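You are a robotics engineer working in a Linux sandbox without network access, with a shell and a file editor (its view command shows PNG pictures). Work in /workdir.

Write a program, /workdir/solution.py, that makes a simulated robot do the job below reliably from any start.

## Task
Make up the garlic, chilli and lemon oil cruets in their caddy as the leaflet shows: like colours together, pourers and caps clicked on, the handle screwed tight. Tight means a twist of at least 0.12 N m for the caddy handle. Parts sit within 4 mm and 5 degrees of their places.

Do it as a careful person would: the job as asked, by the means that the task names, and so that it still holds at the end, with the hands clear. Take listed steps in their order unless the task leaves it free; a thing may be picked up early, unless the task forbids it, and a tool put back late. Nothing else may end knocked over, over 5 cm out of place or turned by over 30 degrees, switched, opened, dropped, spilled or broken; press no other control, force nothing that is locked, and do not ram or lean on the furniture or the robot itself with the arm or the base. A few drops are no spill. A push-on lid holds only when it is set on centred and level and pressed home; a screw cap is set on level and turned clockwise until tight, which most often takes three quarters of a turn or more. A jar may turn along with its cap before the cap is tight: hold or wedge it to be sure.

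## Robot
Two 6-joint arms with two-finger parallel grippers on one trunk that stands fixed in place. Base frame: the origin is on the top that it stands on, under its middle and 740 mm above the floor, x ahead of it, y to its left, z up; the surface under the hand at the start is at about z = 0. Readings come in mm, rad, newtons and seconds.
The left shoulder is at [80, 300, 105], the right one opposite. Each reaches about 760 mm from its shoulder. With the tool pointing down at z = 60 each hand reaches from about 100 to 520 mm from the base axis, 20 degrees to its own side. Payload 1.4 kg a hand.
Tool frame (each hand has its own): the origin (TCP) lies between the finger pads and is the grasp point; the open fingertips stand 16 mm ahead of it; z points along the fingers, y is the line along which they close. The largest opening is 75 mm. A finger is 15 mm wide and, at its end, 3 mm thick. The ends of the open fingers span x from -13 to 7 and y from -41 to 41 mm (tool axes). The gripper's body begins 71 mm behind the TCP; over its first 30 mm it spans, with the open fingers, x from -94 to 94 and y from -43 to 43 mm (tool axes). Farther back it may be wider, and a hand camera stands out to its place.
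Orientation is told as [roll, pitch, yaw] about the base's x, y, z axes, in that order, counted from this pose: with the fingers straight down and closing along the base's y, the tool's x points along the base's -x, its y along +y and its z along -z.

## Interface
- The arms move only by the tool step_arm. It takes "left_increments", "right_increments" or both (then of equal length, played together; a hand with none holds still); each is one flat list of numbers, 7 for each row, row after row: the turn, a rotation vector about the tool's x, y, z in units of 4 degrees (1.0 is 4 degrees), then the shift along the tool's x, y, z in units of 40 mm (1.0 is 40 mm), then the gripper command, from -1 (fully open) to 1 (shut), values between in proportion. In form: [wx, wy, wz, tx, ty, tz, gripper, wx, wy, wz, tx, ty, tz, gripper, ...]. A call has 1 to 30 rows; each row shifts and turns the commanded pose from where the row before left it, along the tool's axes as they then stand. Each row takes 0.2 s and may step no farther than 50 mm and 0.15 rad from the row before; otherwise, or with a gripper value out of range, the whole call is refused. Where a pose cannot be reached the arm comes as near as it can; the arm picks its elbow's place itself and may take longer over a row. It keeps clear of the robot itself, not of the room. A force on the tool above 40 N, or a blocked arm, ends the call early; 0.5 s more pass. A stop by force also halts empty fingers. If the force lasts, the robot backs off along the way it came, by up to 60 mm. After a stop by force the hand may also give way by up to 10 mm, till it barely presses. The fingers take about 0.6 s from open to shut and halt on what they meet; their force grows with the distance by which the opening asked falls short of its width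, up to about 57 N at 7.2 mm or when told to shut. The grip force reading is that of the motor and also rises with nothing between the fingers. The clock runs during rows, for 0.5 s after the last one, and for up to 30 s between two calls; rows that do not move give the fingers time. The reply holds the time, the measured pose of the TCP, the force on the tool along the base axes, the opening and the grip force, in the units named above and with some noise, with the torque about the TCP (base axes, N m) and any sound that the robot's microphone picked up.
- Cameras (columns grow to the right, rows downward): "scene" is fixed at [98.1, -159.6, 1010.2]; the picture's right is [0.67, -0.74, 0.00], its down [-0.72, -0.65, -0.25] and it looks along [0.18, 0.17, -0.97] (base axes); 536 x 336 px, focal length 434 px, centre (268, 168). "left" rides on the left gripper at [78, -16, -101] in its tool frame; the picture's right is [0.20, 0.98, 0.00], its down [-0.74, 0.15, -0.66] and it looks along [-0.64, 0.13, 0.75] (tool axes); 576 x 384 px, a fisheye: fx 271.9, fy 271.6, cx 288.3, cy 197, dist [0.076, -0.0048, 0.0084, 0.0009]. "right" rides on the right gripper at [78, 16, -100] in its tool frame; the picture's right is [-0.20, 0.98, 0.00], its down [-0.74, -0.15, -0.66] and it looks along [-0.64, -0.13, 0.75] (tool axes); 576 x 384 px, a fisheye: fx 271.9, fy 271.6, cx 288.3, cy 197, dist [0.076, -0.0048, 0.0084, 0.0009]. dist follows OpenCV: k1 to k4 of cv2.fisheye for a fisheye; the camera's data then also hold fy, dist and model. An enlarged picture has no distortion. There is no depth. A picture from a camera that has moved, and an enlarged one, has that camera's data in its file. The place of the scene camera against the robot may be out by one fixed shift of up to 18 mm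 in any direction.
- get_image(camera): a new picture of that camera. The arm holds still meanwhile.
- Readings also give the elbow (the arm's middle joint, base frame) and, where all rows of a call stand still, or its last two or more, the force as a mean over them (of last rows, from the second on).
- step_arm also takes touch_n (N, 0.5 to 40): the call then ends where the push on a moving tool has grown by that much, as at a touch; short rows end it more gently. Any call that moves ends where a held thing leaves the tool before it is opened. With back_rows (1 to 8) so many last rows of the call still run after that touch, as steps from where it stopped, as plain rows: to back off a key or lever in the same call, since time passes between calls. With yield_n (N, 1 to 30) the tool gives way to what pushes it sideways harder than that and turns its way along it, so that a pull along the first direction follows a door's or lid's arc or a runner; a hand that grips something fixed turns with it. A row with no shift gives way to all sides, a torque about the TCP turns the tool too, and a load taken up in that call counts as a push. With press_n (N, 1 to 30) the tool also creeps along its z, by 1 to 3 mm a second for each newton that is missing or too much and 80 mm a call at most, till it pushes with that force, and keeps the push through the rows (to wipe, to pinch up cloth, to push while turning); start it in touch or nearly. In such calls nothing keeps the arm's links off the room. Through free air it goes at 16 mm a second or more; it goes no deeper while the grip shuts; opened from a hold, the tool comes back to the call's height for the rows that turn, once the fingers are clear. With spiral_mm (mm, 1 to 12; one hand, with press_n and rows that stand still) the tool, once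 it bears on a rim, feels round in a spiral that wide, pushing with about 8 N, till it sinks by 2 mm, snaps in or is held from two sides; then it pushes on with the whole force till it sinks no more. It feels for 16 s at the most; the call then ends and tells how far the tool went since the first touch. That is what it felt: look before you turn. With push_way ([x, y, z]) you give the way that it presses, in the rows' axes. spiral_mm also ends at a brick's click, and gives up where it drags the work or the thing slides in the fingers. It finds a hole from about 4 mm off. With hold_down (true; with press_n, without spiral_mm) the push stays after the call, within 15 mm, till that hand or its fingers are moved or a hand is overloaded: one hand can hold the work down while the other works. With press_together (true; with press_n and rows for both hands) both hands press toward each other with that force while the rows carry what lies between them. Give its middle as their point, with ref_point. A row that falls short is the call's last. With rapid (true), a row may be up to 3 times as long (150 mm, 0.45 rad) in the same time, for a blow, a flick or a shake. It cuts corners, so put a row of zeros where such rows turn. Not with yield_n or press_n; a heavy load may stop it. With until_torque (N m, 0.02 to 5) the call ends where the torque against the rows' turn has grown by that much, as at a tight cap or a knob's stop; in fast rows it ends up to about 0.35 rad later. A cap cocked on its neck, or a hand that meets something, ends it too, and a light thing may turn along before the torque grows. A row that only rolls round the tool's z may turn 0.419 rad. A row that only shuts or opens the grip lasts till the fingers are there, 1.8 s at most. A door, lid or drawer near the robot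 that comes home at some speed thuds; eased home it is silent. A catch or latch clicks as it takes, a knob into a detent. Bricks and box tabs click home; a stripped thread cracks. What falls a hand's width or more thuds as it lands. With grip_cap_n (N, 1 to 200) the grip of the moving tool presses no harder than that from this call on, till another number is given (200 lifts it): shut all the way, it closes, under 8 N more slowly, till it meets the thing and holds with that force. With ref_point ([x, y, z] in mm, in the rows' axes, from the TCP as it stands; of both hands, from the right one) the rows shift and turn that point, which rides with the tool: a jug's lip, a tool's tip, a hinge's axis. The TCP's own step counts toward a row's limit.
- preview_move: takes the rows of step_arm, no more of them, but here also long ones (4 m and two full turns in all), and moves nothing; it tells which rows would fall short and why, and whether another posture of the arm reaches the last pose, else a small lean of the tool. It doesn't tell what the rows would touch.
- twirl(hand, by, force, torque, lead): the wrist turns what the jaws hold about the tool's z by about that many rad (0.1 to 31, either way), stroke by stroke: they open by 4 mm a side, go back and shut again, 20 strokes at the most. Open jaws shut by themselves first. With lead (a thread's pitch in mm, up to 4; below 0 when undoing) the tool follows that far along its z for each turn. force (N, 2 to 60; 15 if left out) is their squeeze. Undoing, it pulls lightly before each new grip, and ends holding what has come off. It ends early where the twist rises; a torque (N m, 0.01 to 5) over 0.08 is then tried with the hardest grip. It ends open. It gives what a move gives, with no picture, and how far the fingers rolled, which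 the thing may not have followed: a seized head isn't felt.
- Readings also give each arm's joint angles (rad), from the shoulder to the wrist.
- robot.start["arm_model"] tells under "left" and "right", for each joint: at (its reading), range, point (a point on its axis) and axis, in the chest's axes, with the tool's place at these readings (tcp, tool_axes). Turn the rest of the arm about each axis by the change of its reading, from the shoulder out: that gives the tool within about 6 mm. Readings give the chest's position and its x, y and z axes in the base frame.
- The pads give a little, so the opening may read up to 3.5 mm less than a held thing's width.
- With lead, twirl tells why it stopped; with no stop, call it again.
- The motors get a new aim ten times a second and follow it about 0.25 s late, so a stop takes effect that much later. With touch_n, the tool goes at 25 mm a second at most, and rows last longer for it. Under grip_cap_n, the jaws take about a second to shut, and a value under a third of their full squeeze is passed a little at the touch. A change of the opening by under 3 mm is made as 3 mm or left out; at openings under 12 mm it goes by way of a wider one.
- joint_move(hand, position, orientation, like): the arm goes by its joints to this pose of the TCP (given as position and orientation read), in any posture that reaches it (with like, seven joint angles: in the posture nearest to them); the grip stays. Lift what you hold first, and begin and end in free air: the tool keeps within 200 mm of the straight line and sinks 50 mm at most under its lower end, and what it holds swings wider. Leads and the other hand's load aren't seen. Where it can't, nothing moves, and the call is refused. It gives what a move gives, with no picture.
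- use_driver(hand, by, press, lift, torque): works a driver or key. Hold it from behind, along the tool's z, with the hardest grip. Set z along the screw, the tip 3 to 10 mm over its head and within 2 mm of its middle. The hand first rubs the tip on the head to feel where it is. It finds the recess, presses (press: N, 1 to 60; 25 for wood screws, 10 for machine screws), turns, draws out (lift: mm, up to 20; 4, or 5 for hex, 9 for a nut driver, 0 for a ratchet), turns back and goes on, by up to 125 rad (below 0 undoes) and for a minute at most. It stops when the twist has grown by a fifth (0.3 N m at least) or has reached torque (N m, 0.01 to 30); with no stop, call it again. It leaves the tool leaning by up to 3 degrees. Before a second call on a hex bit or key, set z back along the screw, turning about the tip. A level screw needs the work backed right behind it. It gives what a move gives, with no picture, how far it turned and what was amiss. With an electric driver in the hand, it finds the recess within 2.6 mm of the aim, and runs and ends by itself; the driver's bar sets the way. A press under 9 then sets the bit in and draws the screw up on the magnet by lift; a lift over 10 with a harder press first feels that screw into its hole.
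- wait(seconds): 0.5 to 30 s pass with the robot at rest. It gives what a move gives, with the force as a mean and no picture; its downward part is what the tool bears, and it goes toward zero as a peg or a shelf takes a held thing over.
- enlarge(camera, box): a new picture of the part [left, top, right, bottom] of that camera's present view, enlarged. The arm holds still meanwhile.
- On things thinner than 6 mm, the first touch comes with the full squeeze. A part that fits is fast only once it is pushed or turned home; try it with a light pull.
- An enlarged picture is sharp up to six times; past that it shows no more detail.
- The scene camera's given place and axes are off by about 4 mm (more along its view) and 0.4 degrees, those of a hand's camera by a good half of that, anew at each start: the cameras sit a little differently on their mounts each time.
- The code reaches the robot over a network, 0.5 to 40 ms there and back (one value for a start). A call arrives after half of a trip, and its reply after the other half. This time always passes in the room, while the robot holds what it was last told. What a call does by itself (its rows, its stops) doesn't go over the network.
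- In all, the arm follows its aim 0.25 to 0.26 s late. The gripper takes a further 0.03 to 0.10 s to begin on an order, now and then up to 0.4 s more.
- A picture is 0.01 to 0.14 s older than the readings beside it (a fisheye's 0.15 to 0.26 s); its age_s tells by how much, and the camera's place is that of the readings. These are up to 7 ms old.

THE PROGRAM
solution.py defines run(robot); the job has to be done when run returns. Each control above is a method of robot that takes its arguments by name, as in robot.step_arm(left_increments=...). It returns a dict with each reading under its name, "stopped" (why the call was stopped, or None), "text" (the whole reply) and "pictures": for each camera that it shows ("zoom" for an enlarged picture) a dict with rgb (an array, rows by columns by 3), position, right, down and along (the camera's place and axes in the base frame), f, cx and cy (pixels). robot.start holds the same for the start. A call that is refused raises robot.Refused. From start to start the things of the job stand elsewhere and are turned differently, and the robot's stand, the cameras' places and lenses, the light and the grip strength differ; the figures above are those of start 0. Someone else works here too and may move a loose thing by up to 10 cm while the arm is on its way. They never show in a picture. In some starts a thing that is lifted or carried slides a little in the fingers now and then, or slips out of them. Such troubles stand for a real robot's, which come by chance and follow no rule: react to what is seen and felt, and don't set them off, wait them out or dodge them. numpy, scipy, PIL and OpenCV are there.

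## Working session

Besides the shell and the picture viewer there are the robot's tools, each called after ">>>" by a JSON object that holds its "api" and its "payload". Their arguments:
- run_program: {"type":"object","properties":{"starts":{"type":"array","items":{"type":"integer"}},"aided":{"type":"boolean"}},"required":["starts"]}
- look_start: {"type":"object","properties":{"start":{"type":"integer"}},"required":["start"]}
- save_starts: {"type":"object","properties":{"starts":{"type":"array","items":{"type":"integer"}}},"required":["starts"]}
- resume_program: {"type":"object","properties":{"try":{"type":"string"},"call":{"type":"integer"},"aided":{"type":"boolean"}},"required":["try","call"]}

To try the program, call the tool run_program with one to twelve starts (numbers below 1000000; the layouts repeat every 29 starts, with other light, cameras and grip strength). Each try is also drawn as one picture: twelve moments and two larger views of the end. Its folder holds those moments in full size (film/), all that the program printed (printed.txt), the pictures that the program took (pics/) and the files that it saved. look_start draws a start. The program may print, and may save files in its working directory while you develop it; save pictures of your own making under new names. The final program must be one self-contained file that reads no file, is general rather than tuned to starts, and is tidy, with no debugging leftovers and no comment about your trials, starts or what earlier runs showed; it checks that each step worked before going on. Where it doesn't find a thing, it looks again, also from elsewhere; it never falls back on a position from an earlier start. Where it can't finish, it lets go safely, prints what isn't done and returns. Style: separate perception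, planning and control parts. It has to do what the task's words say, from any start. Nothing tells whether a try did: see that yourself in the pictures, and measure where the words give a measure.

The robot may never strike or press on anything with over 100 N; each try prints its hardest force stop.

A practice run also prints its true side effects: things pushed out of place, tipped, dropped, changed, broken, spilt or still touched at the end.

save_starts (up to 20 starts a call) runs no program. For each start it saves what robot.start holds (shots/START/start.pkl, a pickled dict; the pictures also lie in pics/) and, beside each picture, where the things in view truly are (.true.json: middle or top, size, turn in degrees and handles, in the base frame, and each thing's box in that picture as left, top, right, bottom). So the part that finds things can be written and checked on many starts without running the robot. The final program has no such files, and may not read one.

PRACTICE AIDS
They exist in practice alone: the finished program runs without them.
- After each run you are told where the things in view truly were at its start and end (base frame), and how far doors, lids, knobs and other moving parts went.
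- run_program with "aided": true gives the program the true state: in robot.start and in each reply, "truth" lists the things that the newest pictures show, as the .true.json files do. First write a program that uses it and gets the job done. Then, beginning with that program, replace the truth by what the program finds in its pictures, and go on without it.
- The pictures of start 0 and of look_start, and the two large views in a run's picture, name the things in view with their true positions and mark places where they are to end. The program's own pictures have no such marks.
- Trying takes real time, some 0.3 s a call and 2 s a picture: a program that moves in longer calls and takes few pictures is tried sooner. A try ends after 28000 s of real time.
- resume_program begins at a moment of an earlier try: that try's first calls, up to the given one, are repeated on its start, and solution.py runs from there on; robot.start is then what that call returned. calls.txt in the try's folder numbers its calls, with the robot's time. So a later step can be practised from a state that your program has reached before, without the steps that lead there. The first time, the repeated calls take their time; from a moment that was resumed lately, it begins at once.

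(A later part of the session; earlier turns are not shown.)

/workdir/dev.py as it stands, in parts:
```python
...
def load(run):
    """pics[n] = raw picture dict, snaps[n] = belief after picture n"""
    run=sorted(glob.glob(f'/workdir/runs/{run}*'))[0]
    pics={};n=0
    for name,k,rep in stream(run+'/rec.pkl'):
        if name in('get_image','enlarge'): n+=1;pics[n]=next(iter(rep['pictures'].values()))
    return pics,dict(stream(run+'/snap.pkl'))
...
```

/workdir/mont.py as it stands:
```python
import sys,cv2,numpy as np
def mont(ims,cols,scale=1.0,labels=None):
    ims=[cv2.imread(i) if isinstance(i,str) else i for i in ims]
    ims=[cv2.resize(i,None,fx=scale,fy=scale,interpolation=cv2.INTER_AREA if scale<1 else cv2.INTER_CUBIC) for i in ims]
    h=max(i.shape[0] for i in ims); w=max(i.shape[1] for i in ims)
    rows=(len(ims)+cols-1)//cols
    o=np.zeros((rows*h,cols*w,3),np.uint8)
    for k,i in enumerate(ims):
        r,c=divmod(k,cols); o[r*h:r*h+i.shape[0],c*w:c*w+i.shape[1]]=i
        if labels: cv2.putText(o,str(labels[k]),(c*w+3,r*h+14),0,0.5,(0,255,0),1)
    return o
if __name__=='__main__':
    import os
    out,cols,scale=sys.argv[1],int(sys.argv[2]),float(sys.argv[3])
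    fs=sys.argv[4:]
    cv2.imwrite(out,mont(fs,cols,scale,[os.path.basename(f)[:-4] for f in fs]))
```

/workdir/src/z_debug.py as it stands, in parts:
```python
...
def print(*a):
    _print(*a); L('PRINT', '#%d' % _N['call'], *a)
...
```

```bash
cd /workdir; for r in 16 17 18; do echo == $r; grep -E "DROP|FIND|PRINT" runs/037_start$r/log.txt | sed -n '/DROP/,$p' | tail -26 | cut -c1-150 | head -14; done; python3 mont.py m.png 3 0.7 runs/037_start16/ov/0{12,14,16}.jpg runs/037_start17/ov/0{13,33,40}.jpg runs/037_start18/ov/0{82,85,90}.jpg
```

```text
== 16
DROP white cruet from [206. 181.  53.] lean 1
PRINT #33 Trying again: test drop of the white cruet
PRINT #33 Trying again: the white cruet slipped out of the fingers
    FIND white cruet False m0.44 t0.4 s0 v1.00 b0.0; m0.48 t0.4 s0 v1.00 b0.0; m0.46 t0.5 s0 v1.00 b0.0; 
    FIND white cruet False m0.46 t1.7 s0 v0.97 b0.0; m0.47 t1.7 s0 v0.94 b0.0; m0.39 t0.9 s1 v0.97 b0.0; 
    FIND white cruet False m0.48 t0.6 s0 v0.97 b0.0; m0.49 t0.4 s0 v1.00 b0.0; m0.47 t0.5 s1 v1.00 b0.0; 
    FIND white cruet False m0.46 t1.4 s1 v1.00 b0.0; m0.44 t1.5 s0 v1.00 b0.0; m0.40 t1.0 s0 v0.98 b0.0; 
    FIND white cruet False m0.51 t0.7 s1 v0.97 b0.0; m0.62 t1.1 s0 v1.00 b0.0; m0.44 t0.7 s0 v0.69 b0.0; 
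    FIND white cruet False m0.33 t1.7 s0 v1.00 b0.0; m0.53 t1.8 s1 v1.00 b0.0; m0.47 t1.6 s1 v1.00 b0.0; 
    FIND white cruet True m0.65 t0.1 s0 v0.25 b0.0; m0.39 t0.2 s1 v0.26 b0.0; m0.78 t1.5 s1 v0.97 b0.0; (array([460.8,  28.5,  60.5]), 'lean 117')
    FIND white cruet True m0.57 t0.9 s1 v0.47 b0.0; m0.54 t1.0 s0 v0.45 b0.0; m0.73 t1.3 s1 v0.56 b0.0; (array([383.6, 268.2,  37.6]), 'lean 94')
    FIND white cruet False m0.44 t1.6 s0 v1.00 b0.0; m0.51 t1.2 s0 v0.69 b0.0; m0.39 t1.1 s0 v0.68 b0.0; 
    FIND white cruet True m0.36 t0.4 s1 v0.91 b0.0; m0.40 t0.4 s0 v0.95 b0.0; m0.73 t1.7 s0 v1.00 b0.0; (array([472.2,  38.8,  49.9]), 'lean 112')
    FIND white cruet True m0.27 t1.4 s0 v0.93 b0.0; m0.40 t1.5 s0 v0.96 b0.0; m0.67 t1.6 s1 v0.94 b0.0; (array([472.2,  59.8,  39.2]), 'lean 99')
== 17
    FIND white cruet False m0.51 t1.0 s0 v0.65 b0.0; m0.40 t1.0 s0 v0.41 b0.0; m0.46 t0.7 s0 v0.53 b0.0; 
    FIND white cruet False m0.28 t0.4 s0 v1.00 b0.0; m0.23 t0.4 s0 v1.00 b0.0; m0.23 t0.4 s0 v0.98 b0.0; 
    FIND white cruet True m0.28 t1.3 s0 v1.00 b0.0; m0.33 t1.3 s0 v1.00 b0.0; m0.68 t1.6 s2 v0.82 b0.0; (array([ 438.6, -252. ,   62.2]), 'lean 34')
    FIND white cruet False m0.36 t1.0 s0 v0.90 b0.0; m0.35 t1.8 s0 v0.84 b0.0; m0.41 t1.2 s0 v0.93 b0.0; 
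    FIND white cruet True m0.48 t0.4 s0 v0.45 b0.0; m0.50 t0.9 s0 v0.50 b0.0; m0.67 t1.4 s0 v0.99 b0.0; (array([203.8, -69.5,  37.3]), 'lean 98')
    FIND white cruet False m0.37 t1.7 s0 v0.93 b0.0; m0.42 t1.7 s0 v0.96 b0.0; m0.35 t1.8 s0 v0.97 b0.0; 
    FIND white cruet True m0.49 t1.2 s0 v0.60 b0.0; m0.57 t0.9 s1 v0.69 b0.0; m0.69 t1.2 s0 v0.88 b0.0; (array([166.8, -63.7,  57.2]), 'lean 134')
PRINT #103 Trying again: the white cruet is not where it was
    FIND white cruet False m0.38 t1.3 s0 v0.99 b0.0; m0.44 t0.9 s0 v0.98 b0.0; m0.37 t1.1 s0 v0.98 b0.0; 
    FIND white cruet False m0.42 t1.1 s0 v0.96 b0.0; m0.36 t1.1 s0 v0.97 b0.0; m0.38 t0.8 s0 v0.85 b0.0; 
    FIND white cruet True m0.35 t1.3 s1 v0.98 b0.0; m0.30 t1.1 s1 v1.00 b0.0; m0.70 t1.4 s0 v0.92 b0.0; (array([395.1,   3.6,  60. ]), 'lean 24')
    FIND white cruet False m0.47 t1.1 s0 v0.83 b0.0; m0.33 t1.4 s0 v0.88 b0.0; m0.45 t1.1 s0 v0.86 b0.0; 
    FIND white cruet False m0.29 t1.8 s0 v0.82 b0.0; m0.29 t1.8 s0 v0.78 b0.0; m0.49 t1.8 s0 v0.76 b0.0; 
    FIND white cruet False m0.55 t1.5 s0 v1.00 b0.0; m0.35 t1.3 s0 v1.00 b0.0; m0.40 t1.4 s0 v1.00 b0.0; 
== 18
PRINT #95 Trying again: the red cruet slipped out of the fingers
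    FIND red cruet True m0.50 t0.5 s0 v0.87 b0.0; m0.67 t0.4 s1 v0.89 b0.0; m0.76 t0.6 s0 v0.85 b0.0; (array([410.7, 248. ,  59.7]), 'lean 0')
DROP yellow cruet from [238. 153.  69.] lean 0
PRINT #143 Trying again: test drop of the yellow cruet
PRINT #143 Trying again: the yellow cruet slipped out of the fingers
    FIND yellow cruet True m0.44 t0.6 s0 v0.89 b0.0; m0.46 t0.6 s0 v0.96 b0.0; m0.69 t0.7 s0 v0.91 b0.0; (array([336.6, 136.5,  26. ]), 'lean 93')
DROP white infuser from [ 399. -280.   96.] lean 0
PRINT #216 Trying again: test drop of the white infuser
PRINT #216 Trying again: the white infuser slipped out of the fingers
    FIND white infuser True m0.40 t1.8 s0 v0.78 b0.0; m0.45 t1.0 s0 v0.85 b0.0; m0.70 t1.7 s0 v0.92 b0.0; (array([ 397.5, -284.4,   51.3]), 'lean 1')
DROP red infuser from [ 388. -112.  153.] lean 1
PRINT #273 Trying again: test drop of the red infuser
PRINT #273 Trying again: the red infuser slipped out of the fingers
    FIND red infuser False m0.41 t0.5 s0 v1.00 b0.0; m0.54 t0.5 s0 v1.00 b0.0; m0.40 t0.4 s0 v1.00 b0.0; 
```

View /workdir/m.png

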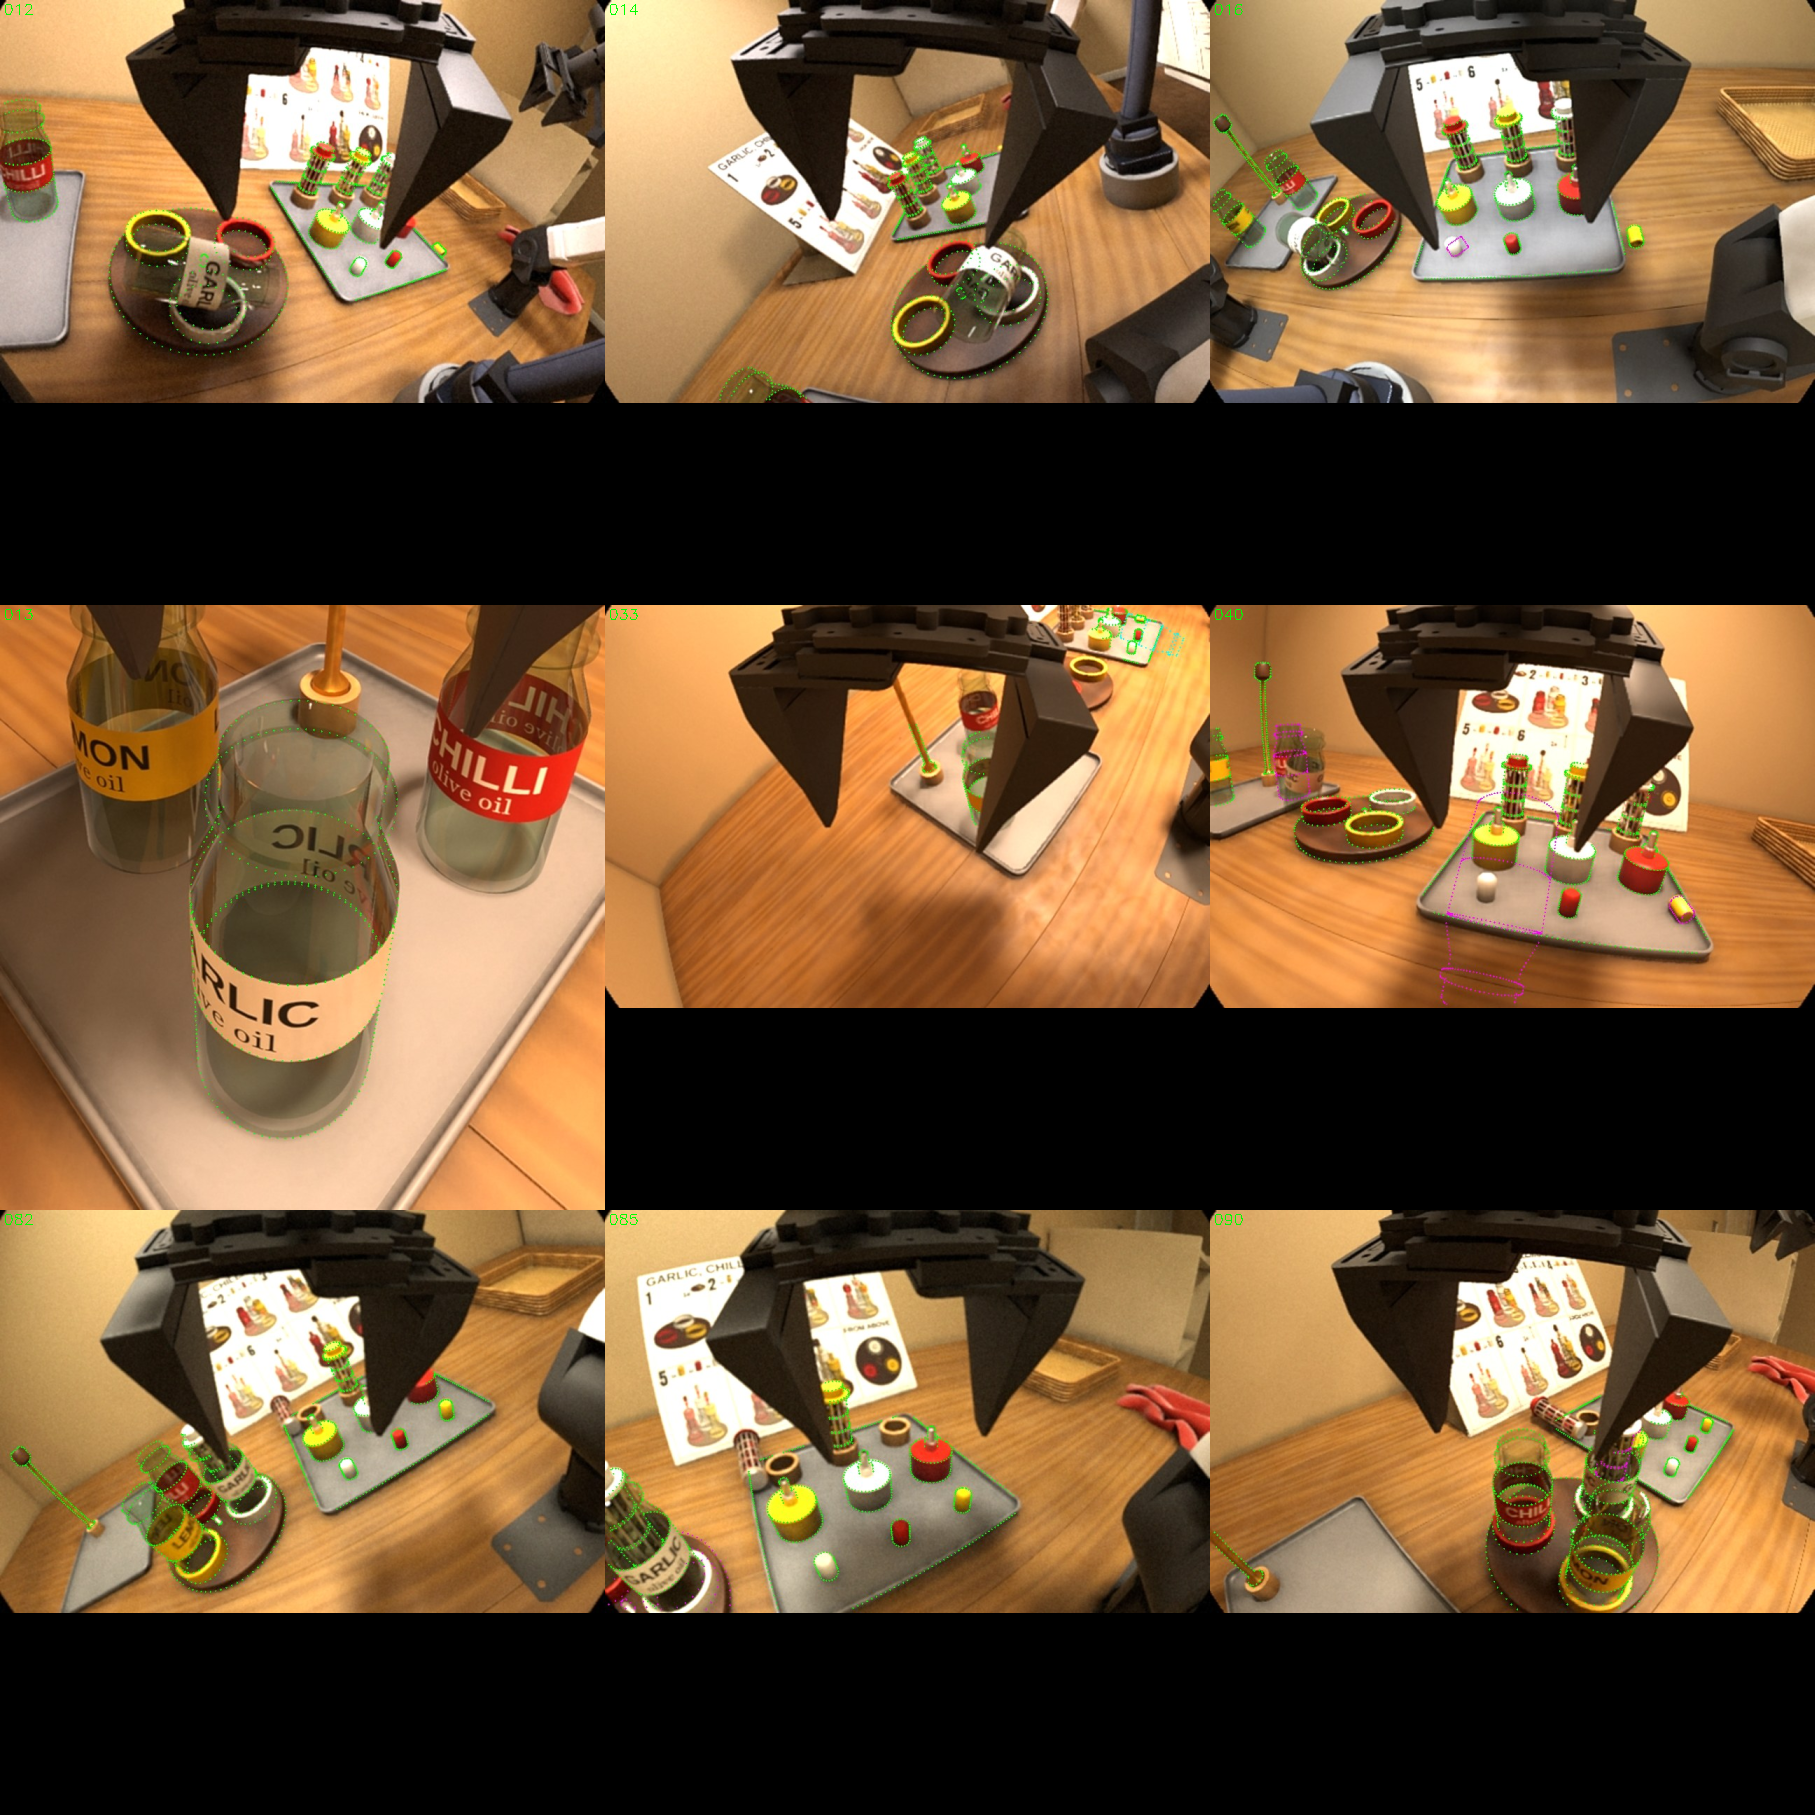

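```bash
cd /workdir && cat src/b_see.py
```

```text
# ======================================================================
# Perception: pictures
# ======================================================================

WOOD_CHROMA = np.array([0.36, 0.59])


def sample(image, uv):
    """The image's values at these (column, row) places; uv has three axes."""
    uv = uv.astype(np.float32)
    values = cv2.remap(image, uv[..., 0], uv[..., 1], cv2.INTER_LINEAR,
                       borderMode=cv2.BORDER_REPLICATE)
    return values.reshape(*uv.shape[:2], -1)


def chroma(image):
    """Log red over green, log green over blue, and log brightness."""
    log = np.log(image + 6)
    return np.dstack([log[..., 0] - log[..., 1], log[..., 1] - log[..., 2], log[..., 1]])


def wood_colour(rgb):
    """The chroma of the table top, which fills most of the upper half of a hand's view."""
    values = chroma(rgb[10:190, 20:-20].astype(np.float32)).reshape(-1, 3)
    near = np.linalg.norm(values[:, :2] - WOOD_CHROMA, axis=1) < 0.25
    return np.median(values[near], axis=0) if near.sum() > 2000 else np.r_[WOOD_CHROMA, 4.4]


class Picture:
    """One picture with its lens, and the maps of colour and edge direction drawn from it."""

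    def __init__(self, data, wood):
        self.image = cv2.GaussianBlur(data["rgb"].astype(np.float32), (0, 0), 0.7)
        self.size = np.array(data["rgb"].shape[1::-1])
        self.focal = np.array([data["f"], data.get("fy", data["f"])])
        self.centre = np.array([data["cx"], data["cy"]]) - 0.5
        self.fisheye = np.array(data["dist"]) if data.get("model") == "fisheye" else None
        axes = np.array([data["right"], data["down"], data["along"]]).T
        self.given_pose = pose(data["position"], rot(cv2.Rodrigues(axes)[0]))
        self.wood = wood
        self._maps = {}

    def project(self, points):
        """Pixels of points given in the camera's frame."""
        xy, z = points[..., :2], points[..., 2:]
        if self.fisheye is None:
            return xy / np.maximum(z, 1e-3) * self.focal + self.centre
        radius = np.hypot(xy[..., :1], xy[..., 1:]) + 1e-9
        angle = np.minimum(np.arctan2(radius, z), 1.5)
        bent = angle * np.polyval([*self.fisheye[::-1], 1], angle ** 2)
        return xy * (bent / radius) * self.focal + self.centre

    def pixel_rates(self, points):
        """How the pixel of each point moves with the point: n x 2 x 3."""
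        steps = self.project(points[:, None] + 0.05 * np.eye(3)) - self.project(points)[:, None]
        return steps.transpose(0, 2, 1) / 0.05

    def holds(self, uv, margin=3):
        return np.all((uv > margin) & (uv < self.size - 1 - margin), axis=-1)

    def maps(self, blur):
        """Colour classes (plain, white, red, yellow) and edge direction at about this blur."""
        octave = max(0, round(2 * math.log2(blur / 0.7)))
        if octave not in self._maps:
            blur = 0.7 * 2 ** (octave / 2)
            values = chroma(cv2.GaussianBlur(self.image, (0, 0), 0.6 * blur))
            values -= (self.wood - np.r_[WOOD_CHROMA, 0]).astype(np.float32)
            a, b, light = cv2.split(values)
            tints = np.dstack([np.zeros_like(a),
                               ramp(np.hypot(a, b), 0.52, 0.32) * ramp(light, -0.7, 0.9),
                               ramp(a - 1.3 * b, 0.12, 0.35), ramp(b - 2 * a, 0.15, 0.45)])
            values = cv2.GaussianBlur(values * np.float32([1, 0.7, 0.6]), (0, 0), 0.5 * blur)
            dx, dy = (cv2.Sobel(values, -1, *order) * (blur / 8) for order in ((1, 0), (0, 1)))
            xx, xy, yy = (cv2.GaussianBlur((p * q).sum(axis=2), (0, 0), 0.6 * blur)
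                          for p, q in ((dx, dx), (dx, dy), (dy, dy)))
            ways = np.dstack([xx - yy, 2 * xy]) / (xx + yy + 0.025 ** 2)[..., None]
            self._maps[octave] = tints, ways
        return self._maps[octave]


# ======================================================================
# Perception: the outline that a thing should show
# ======================================================================

# Points on edges in a thing's frame, with the edge's direction, the way out of
# the thing (zero at a crease), the colour inside and the weight of each.
Outline = namedtuple("Outline", "points along outward tints trust")


def subset(outline, chosen):
    return Outline(*(field[chosen] for field in outline))


def joined(outlines):
    return Outline(*(np.concatenate(fields) for fields in zip(*outlines)))


def lathe_outline(lathe, eye, spacing):
    """The rims and sides of a lathe as seen from eye, hidden or not."""
    eye = eye - lathe.at
    reach, bearing = math.hypot(*eye[:2]) + 1e-9, heading_of(eye)
    corners = lathe.profile
    runs = np.diff(corners, axis=0)
    normals = unit(runs[:, ::-1] * [1, -1])
    rows = [np.zeros((0, 9))]

    def add(angles, place, along, outward, tints):
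        columns = np.broadcast_arrays(angles, *place, *along, *outward, tints)
        rows.append(np.column_stack(columns))

    for i in range(1, len(corners) - 1):
        radius, height = corners[i]
        count = max(12, int(2 * math.pi * radius / spacing))
        angles = np.arange(count) * 2 * math.pi / count
        before, after = (n[0] * (reach * np.cos(angles) - radius) + n[1] * (eye[2] - height) > 0
                         for n in normals[i - 1:i + 1])
        tints = np.where(before, lathe.tints[i - 1], lathe.tints[i])
        if runs[i - 1] @ normals[i] > 0:
            rim = before != after
            add(angles[rim], corners[i], (1, 0, 0), normals[i - 1] + normals[i], tints[rim])
        if i in lathe.creases:
            add(angles[before & after], corners[i], (1, 0, 0), (0, 0), tints[before & after])
    for corner, run, normal, tint in zip(corners, runs, normals, lathe.tints):
        if normal[0] < 0.2 or norm(run) < 2.5:
            continue
        cos = (corner[0] - normal[1] * (eye[2] - corner[1]) / normal[0]) / reach
        if abs(cos) < 1:
            count = max(1, int(norm(run) / spacing))
            places = corner + (np.arange(count)[:, None] + 0.5) / count * run
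            for angle in (-math.acos(cos), math.acos(cos)):
                add(angle, places.T, (0, *unit(run)), normal, tint)
    angle, radius, height, a_round, a_out, a_up, o_out, o_up, tints = np.vstack(rows).T
    out = np.column_stack([np.cos(angle + bearing), np.sin(angle + bearing), 0 * angle])

    def vectors(outward, upward):
        return out * outward[:, None] + UP * upward[:, None]

    return Outline(vectors(radius, height) + lathe.at,
                   vectors(a_out, a_up) + np.cross(UP, out) * a_round[:, None],
                   vectors(o_out, o_up), tints.astype(int), np.full(len(angle), lathe.trust))


def lathe_hides(lathe, eye, points, skin):
    """Which of the points lie behind the lathe by more than skin, seen from eye."""
    rays = points - eye
    far = np.linalg.norm(rays, axis=1)[:, None]
    (x, y, z), (dx, dy, dz) = eye - lathe.at, (rays / far).T[:, :, None]
    (r0, z0), (r1, z1) = lathe.profile[:-1].T, lathe.profile[1:].T
    flat = z0 == z1
    slope = (r1 - r0) / np.where(flat, 1, z1 - z0)
    wide = r0 + slope * (z - z0)
    a = dx ** 2 + dy ** 2 - (slope * dz) ** 2 + 1e-12
    b = x * dx + y * dy - wide * slope * dz
    square = b ** 2 - a * (x ** 2 + y ** 2 - wide ** 2)
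    t = (z0 - z) / (dz + 1e-12)
    across = np.hypot(x + t * dx, y + t * dy)
    hit = flat & (t > 0) & (t < far - skin) & ((across - r0) * (across - r1) < 0)
    for sign in (-1, 1):
        t = (sign * np.sqrt(np.abs(square)) - b) / a
        hit |= ((square > 0) & (t > 0) & (t < far - skin)
                & ((z + t * dz - z0) * (z + t * dz - z1) < 0))
    return hit.any(axis=1)


def block_hides(planes, eye, points, swell):
    """Which points lie behind a convex block, given by its faces and swollen by so much."""
    start = planes[:, :3] @ eye + planes[:, 3] - swell
    rate = (points - eye) @ planes[:, :3].T
    t = -start / (rate + 1e-12)
    enter = np.where(rate < 0, t, 0).max(axis=1)
    return enter < np.minimum(np.where(rate >= 0, t, 1).min(axis=1), 1)


FINGER_BLOCK = ConvexHull(np.vstack([
    FINGER_BACK, FINGER_FRONT,
    [(5.6, 0, 16), (5.6, 0, -60), (5.6, 27, -60), (-75, 0, -60), (-75, 20, -60)]])).equations
PALM_BLOCK = ConvexHull(list(itertools.product((-90, 12), (-64, 64), (-59, -82)))).equations


def gripper_hides(opening, eye, points, swell=0.6):
    """Which points the gripper hides from its own camera; all in the tool's frame."""
    hidden = block_hides(PALM_BLOCK, eye, points, swell)
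    for mirror in ([1, 1, 1], [1, -1, 1]):
        shift = np.array([0, opening / 2, 0])
        hidden |= block_hides(FINGER_BLOCK, eye * mirror - shift, points * mirror - shift, swell)
    return hidden


def rim_hides(eye, points):
    """Which points lie behind the tray's rim; all in the tray's frame."""
    shares = np.clip((TRAY_RIM - points[:, 2:]) / np.maximum(eye[2] - points[:, 2:], 1), 0, 1)
    within, crosses_within = (np.all(np.abs(each[:, :2]) < TRAY_HALF - 2, axis=1)
                              for each in (points, points + shares * (eye - points)))
    return within != crosses_within


def straight_outline(a, b, outward, spacing, trust=1.0):
    """The outline of a straight edge from a to b."""
    count = int(norm(b - a) / spacing) + 1
    return Outline(a + (np.arange(count)[:, None] + 0.5) / count * (b - a),
                   np.tile(unit(b - a), (count, 1)), np.tile(outward, (count, 1)),
                   np.full(count, PLAIN), np.full(count, trust))


def finger_outline(opening):
    """The outline of both fingers in the tool's frame."""
    pieces = []
    for edge, outward in ((FINGER_BACK, (-1, -1, 1)), (FINGER_FRONT, (0, 1, 0))):
        for mirror in np.array([(1, 1, 1), (1, -1, 1)]):
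            corners = (edge + [0, opening / 2, 0]) * mirror
            pieces += [straight_outline(a, b, outward * mirror, 1.5)
                       for a, b in zip(corners[:-1], corners[1:])]
    return joined(pieces)


def tray_outline():
    """The straight parts of the outer edge of the tray's rim."""
    pieces = []
    for outward in map(level, np.arange(4) * math.pi / 2):
        middle = outward * [*TRAY_HALF - 0.3, 0] + UP * (TRAY_RIM - 1.2)
        half = np.cross(UP, outward) * [*TRAY_HALF - 16, 0]
        pieces.append(straight_outline(middle - half, middle + half, outward, 4, 0.03))
    return joined(pieces)


def own_outline(kind, colour, eye, spacing, pieces=None):
    """The outline that a thing, or its first few pieces, shows to an eye in its frame."""
    if kind == "tray":
        return tray_outline()
    outline = joined([lathe_outline(lathe, eye, spacing) for lathe in SHAPES[kind][:pieces]])
    outline.tints[outline.tints == OWN] = colour
    return subset(outline, ~thing_hides(kind, eye, outline.points, 1.5))


def coloured_faces(kind):
    """Points spread over the coloured faces of a thing, with their normals and shares of area."""
    lathe, rows = SHAPES[kind][0], []
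    for corner, run, tint in zip(lathe.profile, np.diff(lathe.profile, axis=0), lathe.tints):
        for share, angle in itertools.product((0.3, 0.7), np.arange(0, 360, 15) * DEG):
            (radius, height), (out, up) = corner + share * run, unit(run[::-1] * [1, -1])
            rows.append((*radius * level(angle) + UP * height, *out * level(angle) + UP * up,
                         (tint == OWN) * radius * norm(run)))
    rows = np.array(rows)
    return rows[:, :3], rows[:, 3:6], rows[:, 6] / rows[:, 6].sum()


def thing_hides(kind, eye, points, skin):
    hidden = np.zeros(len(points), bool)
    for lathe in SHAPES[kind]:
        if lathe.opaque:
            hidden |= lathe_hides(lathe, eye, points, skin)
    return hidden


# ======================================================================
# Perception: matching an outline to a picture
# ======================================================================

# A thing's pose in the camera's frame, what the picture tells about a twist of
# that pose (information matrix and vector), how well its edges and colours
# matched, and the square of how many sigmas it lies from where it was expected.
Fit = namedtuple("Fit", "pose information pull matched tinted surprise")
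INDEPENDENT_EDGES = 24


def edge_pixels(picture, seen_pose, outline):
    """Pixels of an outline, its outward normals there, and the pixels' rates of motion."""
    points = apply(seen_pose, outline.points)
    rates = picture.pixel_rates(points) @ seen_pose[:3, :3]
    along, outward = (np.einsum("nij,nj->ni", rates, v) for v in (outline.along, outline.outward))
    normals = unit(along[:, ::-1] * [1, -1])
    normals[(normals * outward).sum(axis=1) < 0] *= -1
    return picture.project(points), normals, rates


def pixels_per_mm(picture, seen_pose, outline):
    middle = apply(seen_pose, outline.points.mean(axis=0))
    return norm(picture.pixel_rates(middle[None])) / math.sqrt(2)


def shift_scores(picture, seen_pose, outline, shifts, step):
    """How well the outline's edges and colours match after each shift (camera frame)."""
    scale = pixels_per_mm(picture, seen_pose, outline)
    tints, ways = picture.maps(max(1.0, 0.55 * step * scale))
    _, normals, _ = edge_pixels(picture, seen_pose, outline)
    uv = picture.project(apply(seen_pose, outline.points) + shifts[:, None])
    weights = outline.trust * picture.holds(uv)
    doubled = np.column_stack([normals[:, 0] ** 2 - normals[:, 1] ** 2, 2 * normals.prod(axis=1)])
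    edges = ((sample(ways, uv) * doubled).sum(axis=2) * weights).sum(axis=1) / outline.trust.sum()
    tinted = np.flatnonzero(outline.tints)
    if len(tinted) < 4:
        return edges
    inset = normals[tinted] * max(1.5, 1.7 * scale) * outline.outward[tinted].any(axis=1)[:, None]
    inside, outside = (sample(tints, uv[:, tinted] + way)[:, np.arange(len(tinted)),
                                                          outline.tints[tinted]]
                       for way in (-inset, 2 * inset))
    colour = ((inside - 0.4 * outside) * weights[:, tinted]).mean(axis=1)
    return 0.6 * edges + 0.5 * colour


def edge_candidates(picture, uv, normals, outline, reach, inset):
    """Edges along each normal: their distances, their merits, and the colour inside them."""
    offsets = np.arange(-reach - inset, reach + inset + 0.1, 0.5)
    places = uv[:, None] + offsets[:, None] * normals[:, None]
    beside = (normals[:, ::-1] * [1, -1])[:, None]
    values = sum(sample(picture.image, places + k * beside) for k in (-1.2, 0, 1.2)) / 3
    tint = sample(picture.maps(0.7)[0], places)[np.arange(len(uv)), :, outline.tints]
    pad = int(2 * inset)
    slope = np.linalg.norm(values[:, 2:] - values[:, :-2], axis=2)
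    low, mid, high = (slope[:, pad - 1 + k:len(offsets) - pad - 1 + k] for k in (-1, 0, 1))
    distances = offsets[pad:-pad] + 0.25 * np.clip(
        (low - high) / (low - 2 * mid + high - 1e-9), -2, 2)
    merits = ((mid >= low) & (mid > high)) * mid ** 2 / (mid ** 2 + 7.0 ** 2)
    inside, outside = tint[:, :-2 * pad], tint[:, 2 * pad:]
    vivid = ((outline.tints > WHITE) & outline.outward.any(axis=1))[:, None]
    merits *= np.where(vivid, (0.15 + 0.85 * inside) * (1 - 0.6 * outside), 1)
    return distances, merits, inside


def fit_outline(picture, seen_pose, outline, spread, start, slack_mm):
    """Draws an outline onto the picture's edges.

    spread is the covariance of a twist of seen_pose. The search begins at the
    pose start and looks slack_mm to either side of each edge. A seventh unknown
    takes up a swelling or shrinking of the whole outline by blur or glare.
    """
    scale = pixels_per_mm(picture, start, outline)
    fine = max(0.55, 0.22 * scale)
    prior = np.zeros((7, 7))
    prior[:6, :6] = np.linalg.inv(spread + np.diag([1e-4] * 3 + [1e-8] * 3))
    prior[6, 6] = 1 / (0.25 ** 2 + (0.05 * scale) ** 2)
    worth = outline.trust * min(1, INDEPENDENT_EDGES / outline.trust.sum()) / fine ** 2
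    state = np.r_[twist_of(inverse(seen_pose) @ start), 0.0]
    for stage in (1.0, 0.6, 0.3):
        reach = math.ceil(max(3 * fine, stage * slack_mm * scale))
        uv, normals, rates = edge_pixels(picture, seen_pose @ motion(state[:6]), outline)
        distances, merits, inside = edge_candidates(
            picture, uv, normals, outline, reach, max(2, round(0.8 * scale)))
        push = np.einsum("ni,nij->nj", normals, rates)
        jacobian = np.column_stack([push, np.cross(outline.points, push),
                                    outline.outward.any(axis=1)])
        origin, rows = np.r_[state[:6], 0.0], np.arange(len(uv))
        for width in np.geomspace(max(0.6 * reach, fine), max(0.25 * reach, fine), 6):
            misses = distances - (jacobian @ (state - origin))[:, None]
            weights = merits / (1 + (misses / width) ** 2) ** 2
            best = weights.argmax(axis=1)
            weights = weights[rows, best] * worth
            information = jacobian.T @ (jacobian * weights[:, None])
            pull = jacobian.T @ (weights * distances[rows, best]) + information @ origin
            state = np.linalg.solve(information + prior, pull)
    near = np.exp(-0.5 * (misses[rows, best] / (1.3 * fine)) ** 2)
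    matched = np.average(near * ramp(merits[rows, best], 0.03, 0.3), weights=outline.trust)
    tinted = [inside[rows, best][outline.tints == colour].mean() / (0.5 if colour == WHITE else 1)
              for colour in COLOURS if (outline.tints == colour).sum() >= 6]
    swell = information[:6, 6] / (information[6, 6] + prior[6, 6])
    return Fit(seen_pose @ motion(state[:6]),
               information[:6, :6] - np.outer(swell, information[6, :6]),
               pull[:6] - swell * pull[6], matched, min(tinted, default=1.0),
               state[:6] @ prior[:6, :6] @ state[:6])


def likely_starts(picture, seen_pose, outline, spread):
    """The shifts of seen_pose, within its spread, that match best.

    Also tells how coarse they are and how widely they were sought, in mm.
    """
    middle = outline.points.mean(axis=0)
    carry = seen_pose[:3, :3] @ adjoint(pose(-middle))[:3]
    variances, axes = np.linalg.eigh(carry @ spread @ carry.T)
    sigmas = np.sqrt(np.maximum(variances, 1e-6))
    scale = pixels_per_mm(picture, seen_pose, outline)
    rates = picture.pixel_rates(apply(seen_pose, outline.points[::4])) @ axes
    seen_sigmas = sigmas * np.sqrt((rates ** 2).sum(axis=1).mean(axis=0)) / scale
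    if seen_sigmas.max() < 0.6:
        return [seen_pose], 1.8, seen_sigmas.max()
    step = max(0.8, 1 / scale)
    while np.prod(2 * np.round(3 * seen_sigmas / step) + 1) > 2500:
        step *= 1.2
    counts = np.round(3 * seen_sigmas / step).astype(int)
    cells = np.array(list(itertools.product(*(np.arange(-n, n + 1) for n in counts))))
    grid = cells * step / seen_sigmas
    shifts = (grid * sigmas) @ axes.T
    sparse = subset(outline, slice(None, None, 1 + len(outline.points) // 150))
    scores = shift_scores(picture, seen_pose, sparse, shifts, step) - 0.01 * (grid ** 2).sum(axis=1)
    starts, least = [], scores.max() - 0.2
    while len(starts) < 4 and scores.max() > least:
        best = scores.argmax()
        starts.append(shifted(seen_pose, shifts[best]))
        scores[np.linalg.norm(cells - cells[best], axis=1) * step < 2 + 2 * step] = -math.inf
    return starts, 1.5 + step, seen_sigmas.max()
```

```bash
cd /workdir && python3 mont.py m.png 3 1.1 shots/{0,3,7,16,17,18,22,25,28}/pics/000_scene.png; python3 - <<'E'
import pickle,numpy as np
for s in range(0,69,3):
    p=pickle.load(open(f'/workdir/shots/{s}/start.pkl','rb'))['pictures']['scene']
    print(s,np.round(p['position']),np.round(p['along'],2),np.round(p['right'],2),round(p['f']),p['rgb'].shape,p.get('model'),p.get('dist'))
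E
```

```text
0 [  98. -160. 1010.] [ 0.18  0.17 -0.97] [ 0.67 -0.74  0.  ] 434 (336, 536, 3) None None
3 [  15.  145. 1042.] [ 0.31 -0.04 -0.95] [-0.12 -0.99  0.  ] 462 (336, 536, 3) None None
6 [-251.  612.  682.] [ 0.59 -0.56 -0.58] [-0.69 -0.72  0.  ] 462 (336, 536, 3) None None
9 [  -6.  -55. 1030.] [ 0.26  0.11 -0.96] [ 0.39 -0.92  0.  ] 462 (336, 536, 3) None None
12 [-135.  560.  777.] [ 0.48 -0.51 -0.71] [-0.73 -0.68  0.  ] 429 (336, 536, 3) None None
15 [  76.  -74. 1018.] [ 0.22  0.11 -0.97] [ 0.45 -0.9   0.  ] 391 (336, 536, 3) None None
18 [  40. -958.  910.] [ 0.22  0.75 -0.62] [ 0.96 -0.29  0.  ] 462 (336, 536, 3) None None
21 [-20. 263. 993.] [ 0.34 -0.18 -0.92] [-0.46 -0.89  0.  ] 462 (336, 536, 3) None None
24 [-79. 527. 864.] [ 0.4  -0.48 -0.78] [-0.76 -0.64  0.  ] 395 (336, 536, 3) None None
27 [ 165. -825.  340.] [ 0.2   0.95 -0.24] [ 0.98 -0.2   0.  ] 462 (336, 536, 3) None None
30 [  11.  185. 1051.] [ 0.3  -0.09 -0.95] [-0.3  -0.96  0.  ] 419 (336, 536, 3) None None
33 [-197.   44. 1270.] [ 0.4   0.03 -0.92] [ 0.08 -1.    0.  ] 462 (336, 536, 3) None None
36 [  66.  109. 1026.] [ 0.24 -0.11 -0.96] [-0.43 -0.9   0.  ] 462 (336, 536, 3) None None
39 [  53.   72. 1018.] [ 0.24 -0.12 -0.96] [-0.44 -0.9   0.  ] 462 (336, 536, 3) None None
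42 [-103.  539.  850.] [ 0.43 -0.49 -0.76] [-0.75 -0.66  0.  ] 406 (336, 536, 3) None None
45 [ -52.  -30. 1013.] [ 0.27  0.06 -0.96] [ 0.21 -0.98  0.  ] 462 (336, 536, 3) None None
48 [  76.   16. 1014.] [ 0.19  0.04 -0.98] [ 0.18 -0.98  0.  ] 453 (336, 536, 3) None None
51 [ -67.  -53. 1044.] [ 0.38 -0.13 -0.92] [-0.32 -0.95  0.  ] 448 (336, 536, 3) None None
54 [-94. 609. 748.] [ 0.37 -0.62 -0.69] [-0.86 -0.51  0.  ] 411 (336, 536, 3) None None
57 [ -77.  187. 1000.] [ 0.31 -0.3  -0.9 ] [-0.7  -0.72  0.  ] 444 (336, 536, 3) None None
60 [  18. -130. 1050.] [ 0.21  0.14 -0.97] [ 0.56 -0.83  0.  ] 393 (336, 536, 3) None None
63 [  -8.  115. 1014.] [ 0.28 -0.15 -0.95] [-0.47 -0.88  0.  ] 462 (336, 536, 3) None None
66 [-133.  654.  712.] [ 0.41 -0.65 -0.64] [-0.84 -0.54  0.  ] 418 (336, 536, 3) None None
```

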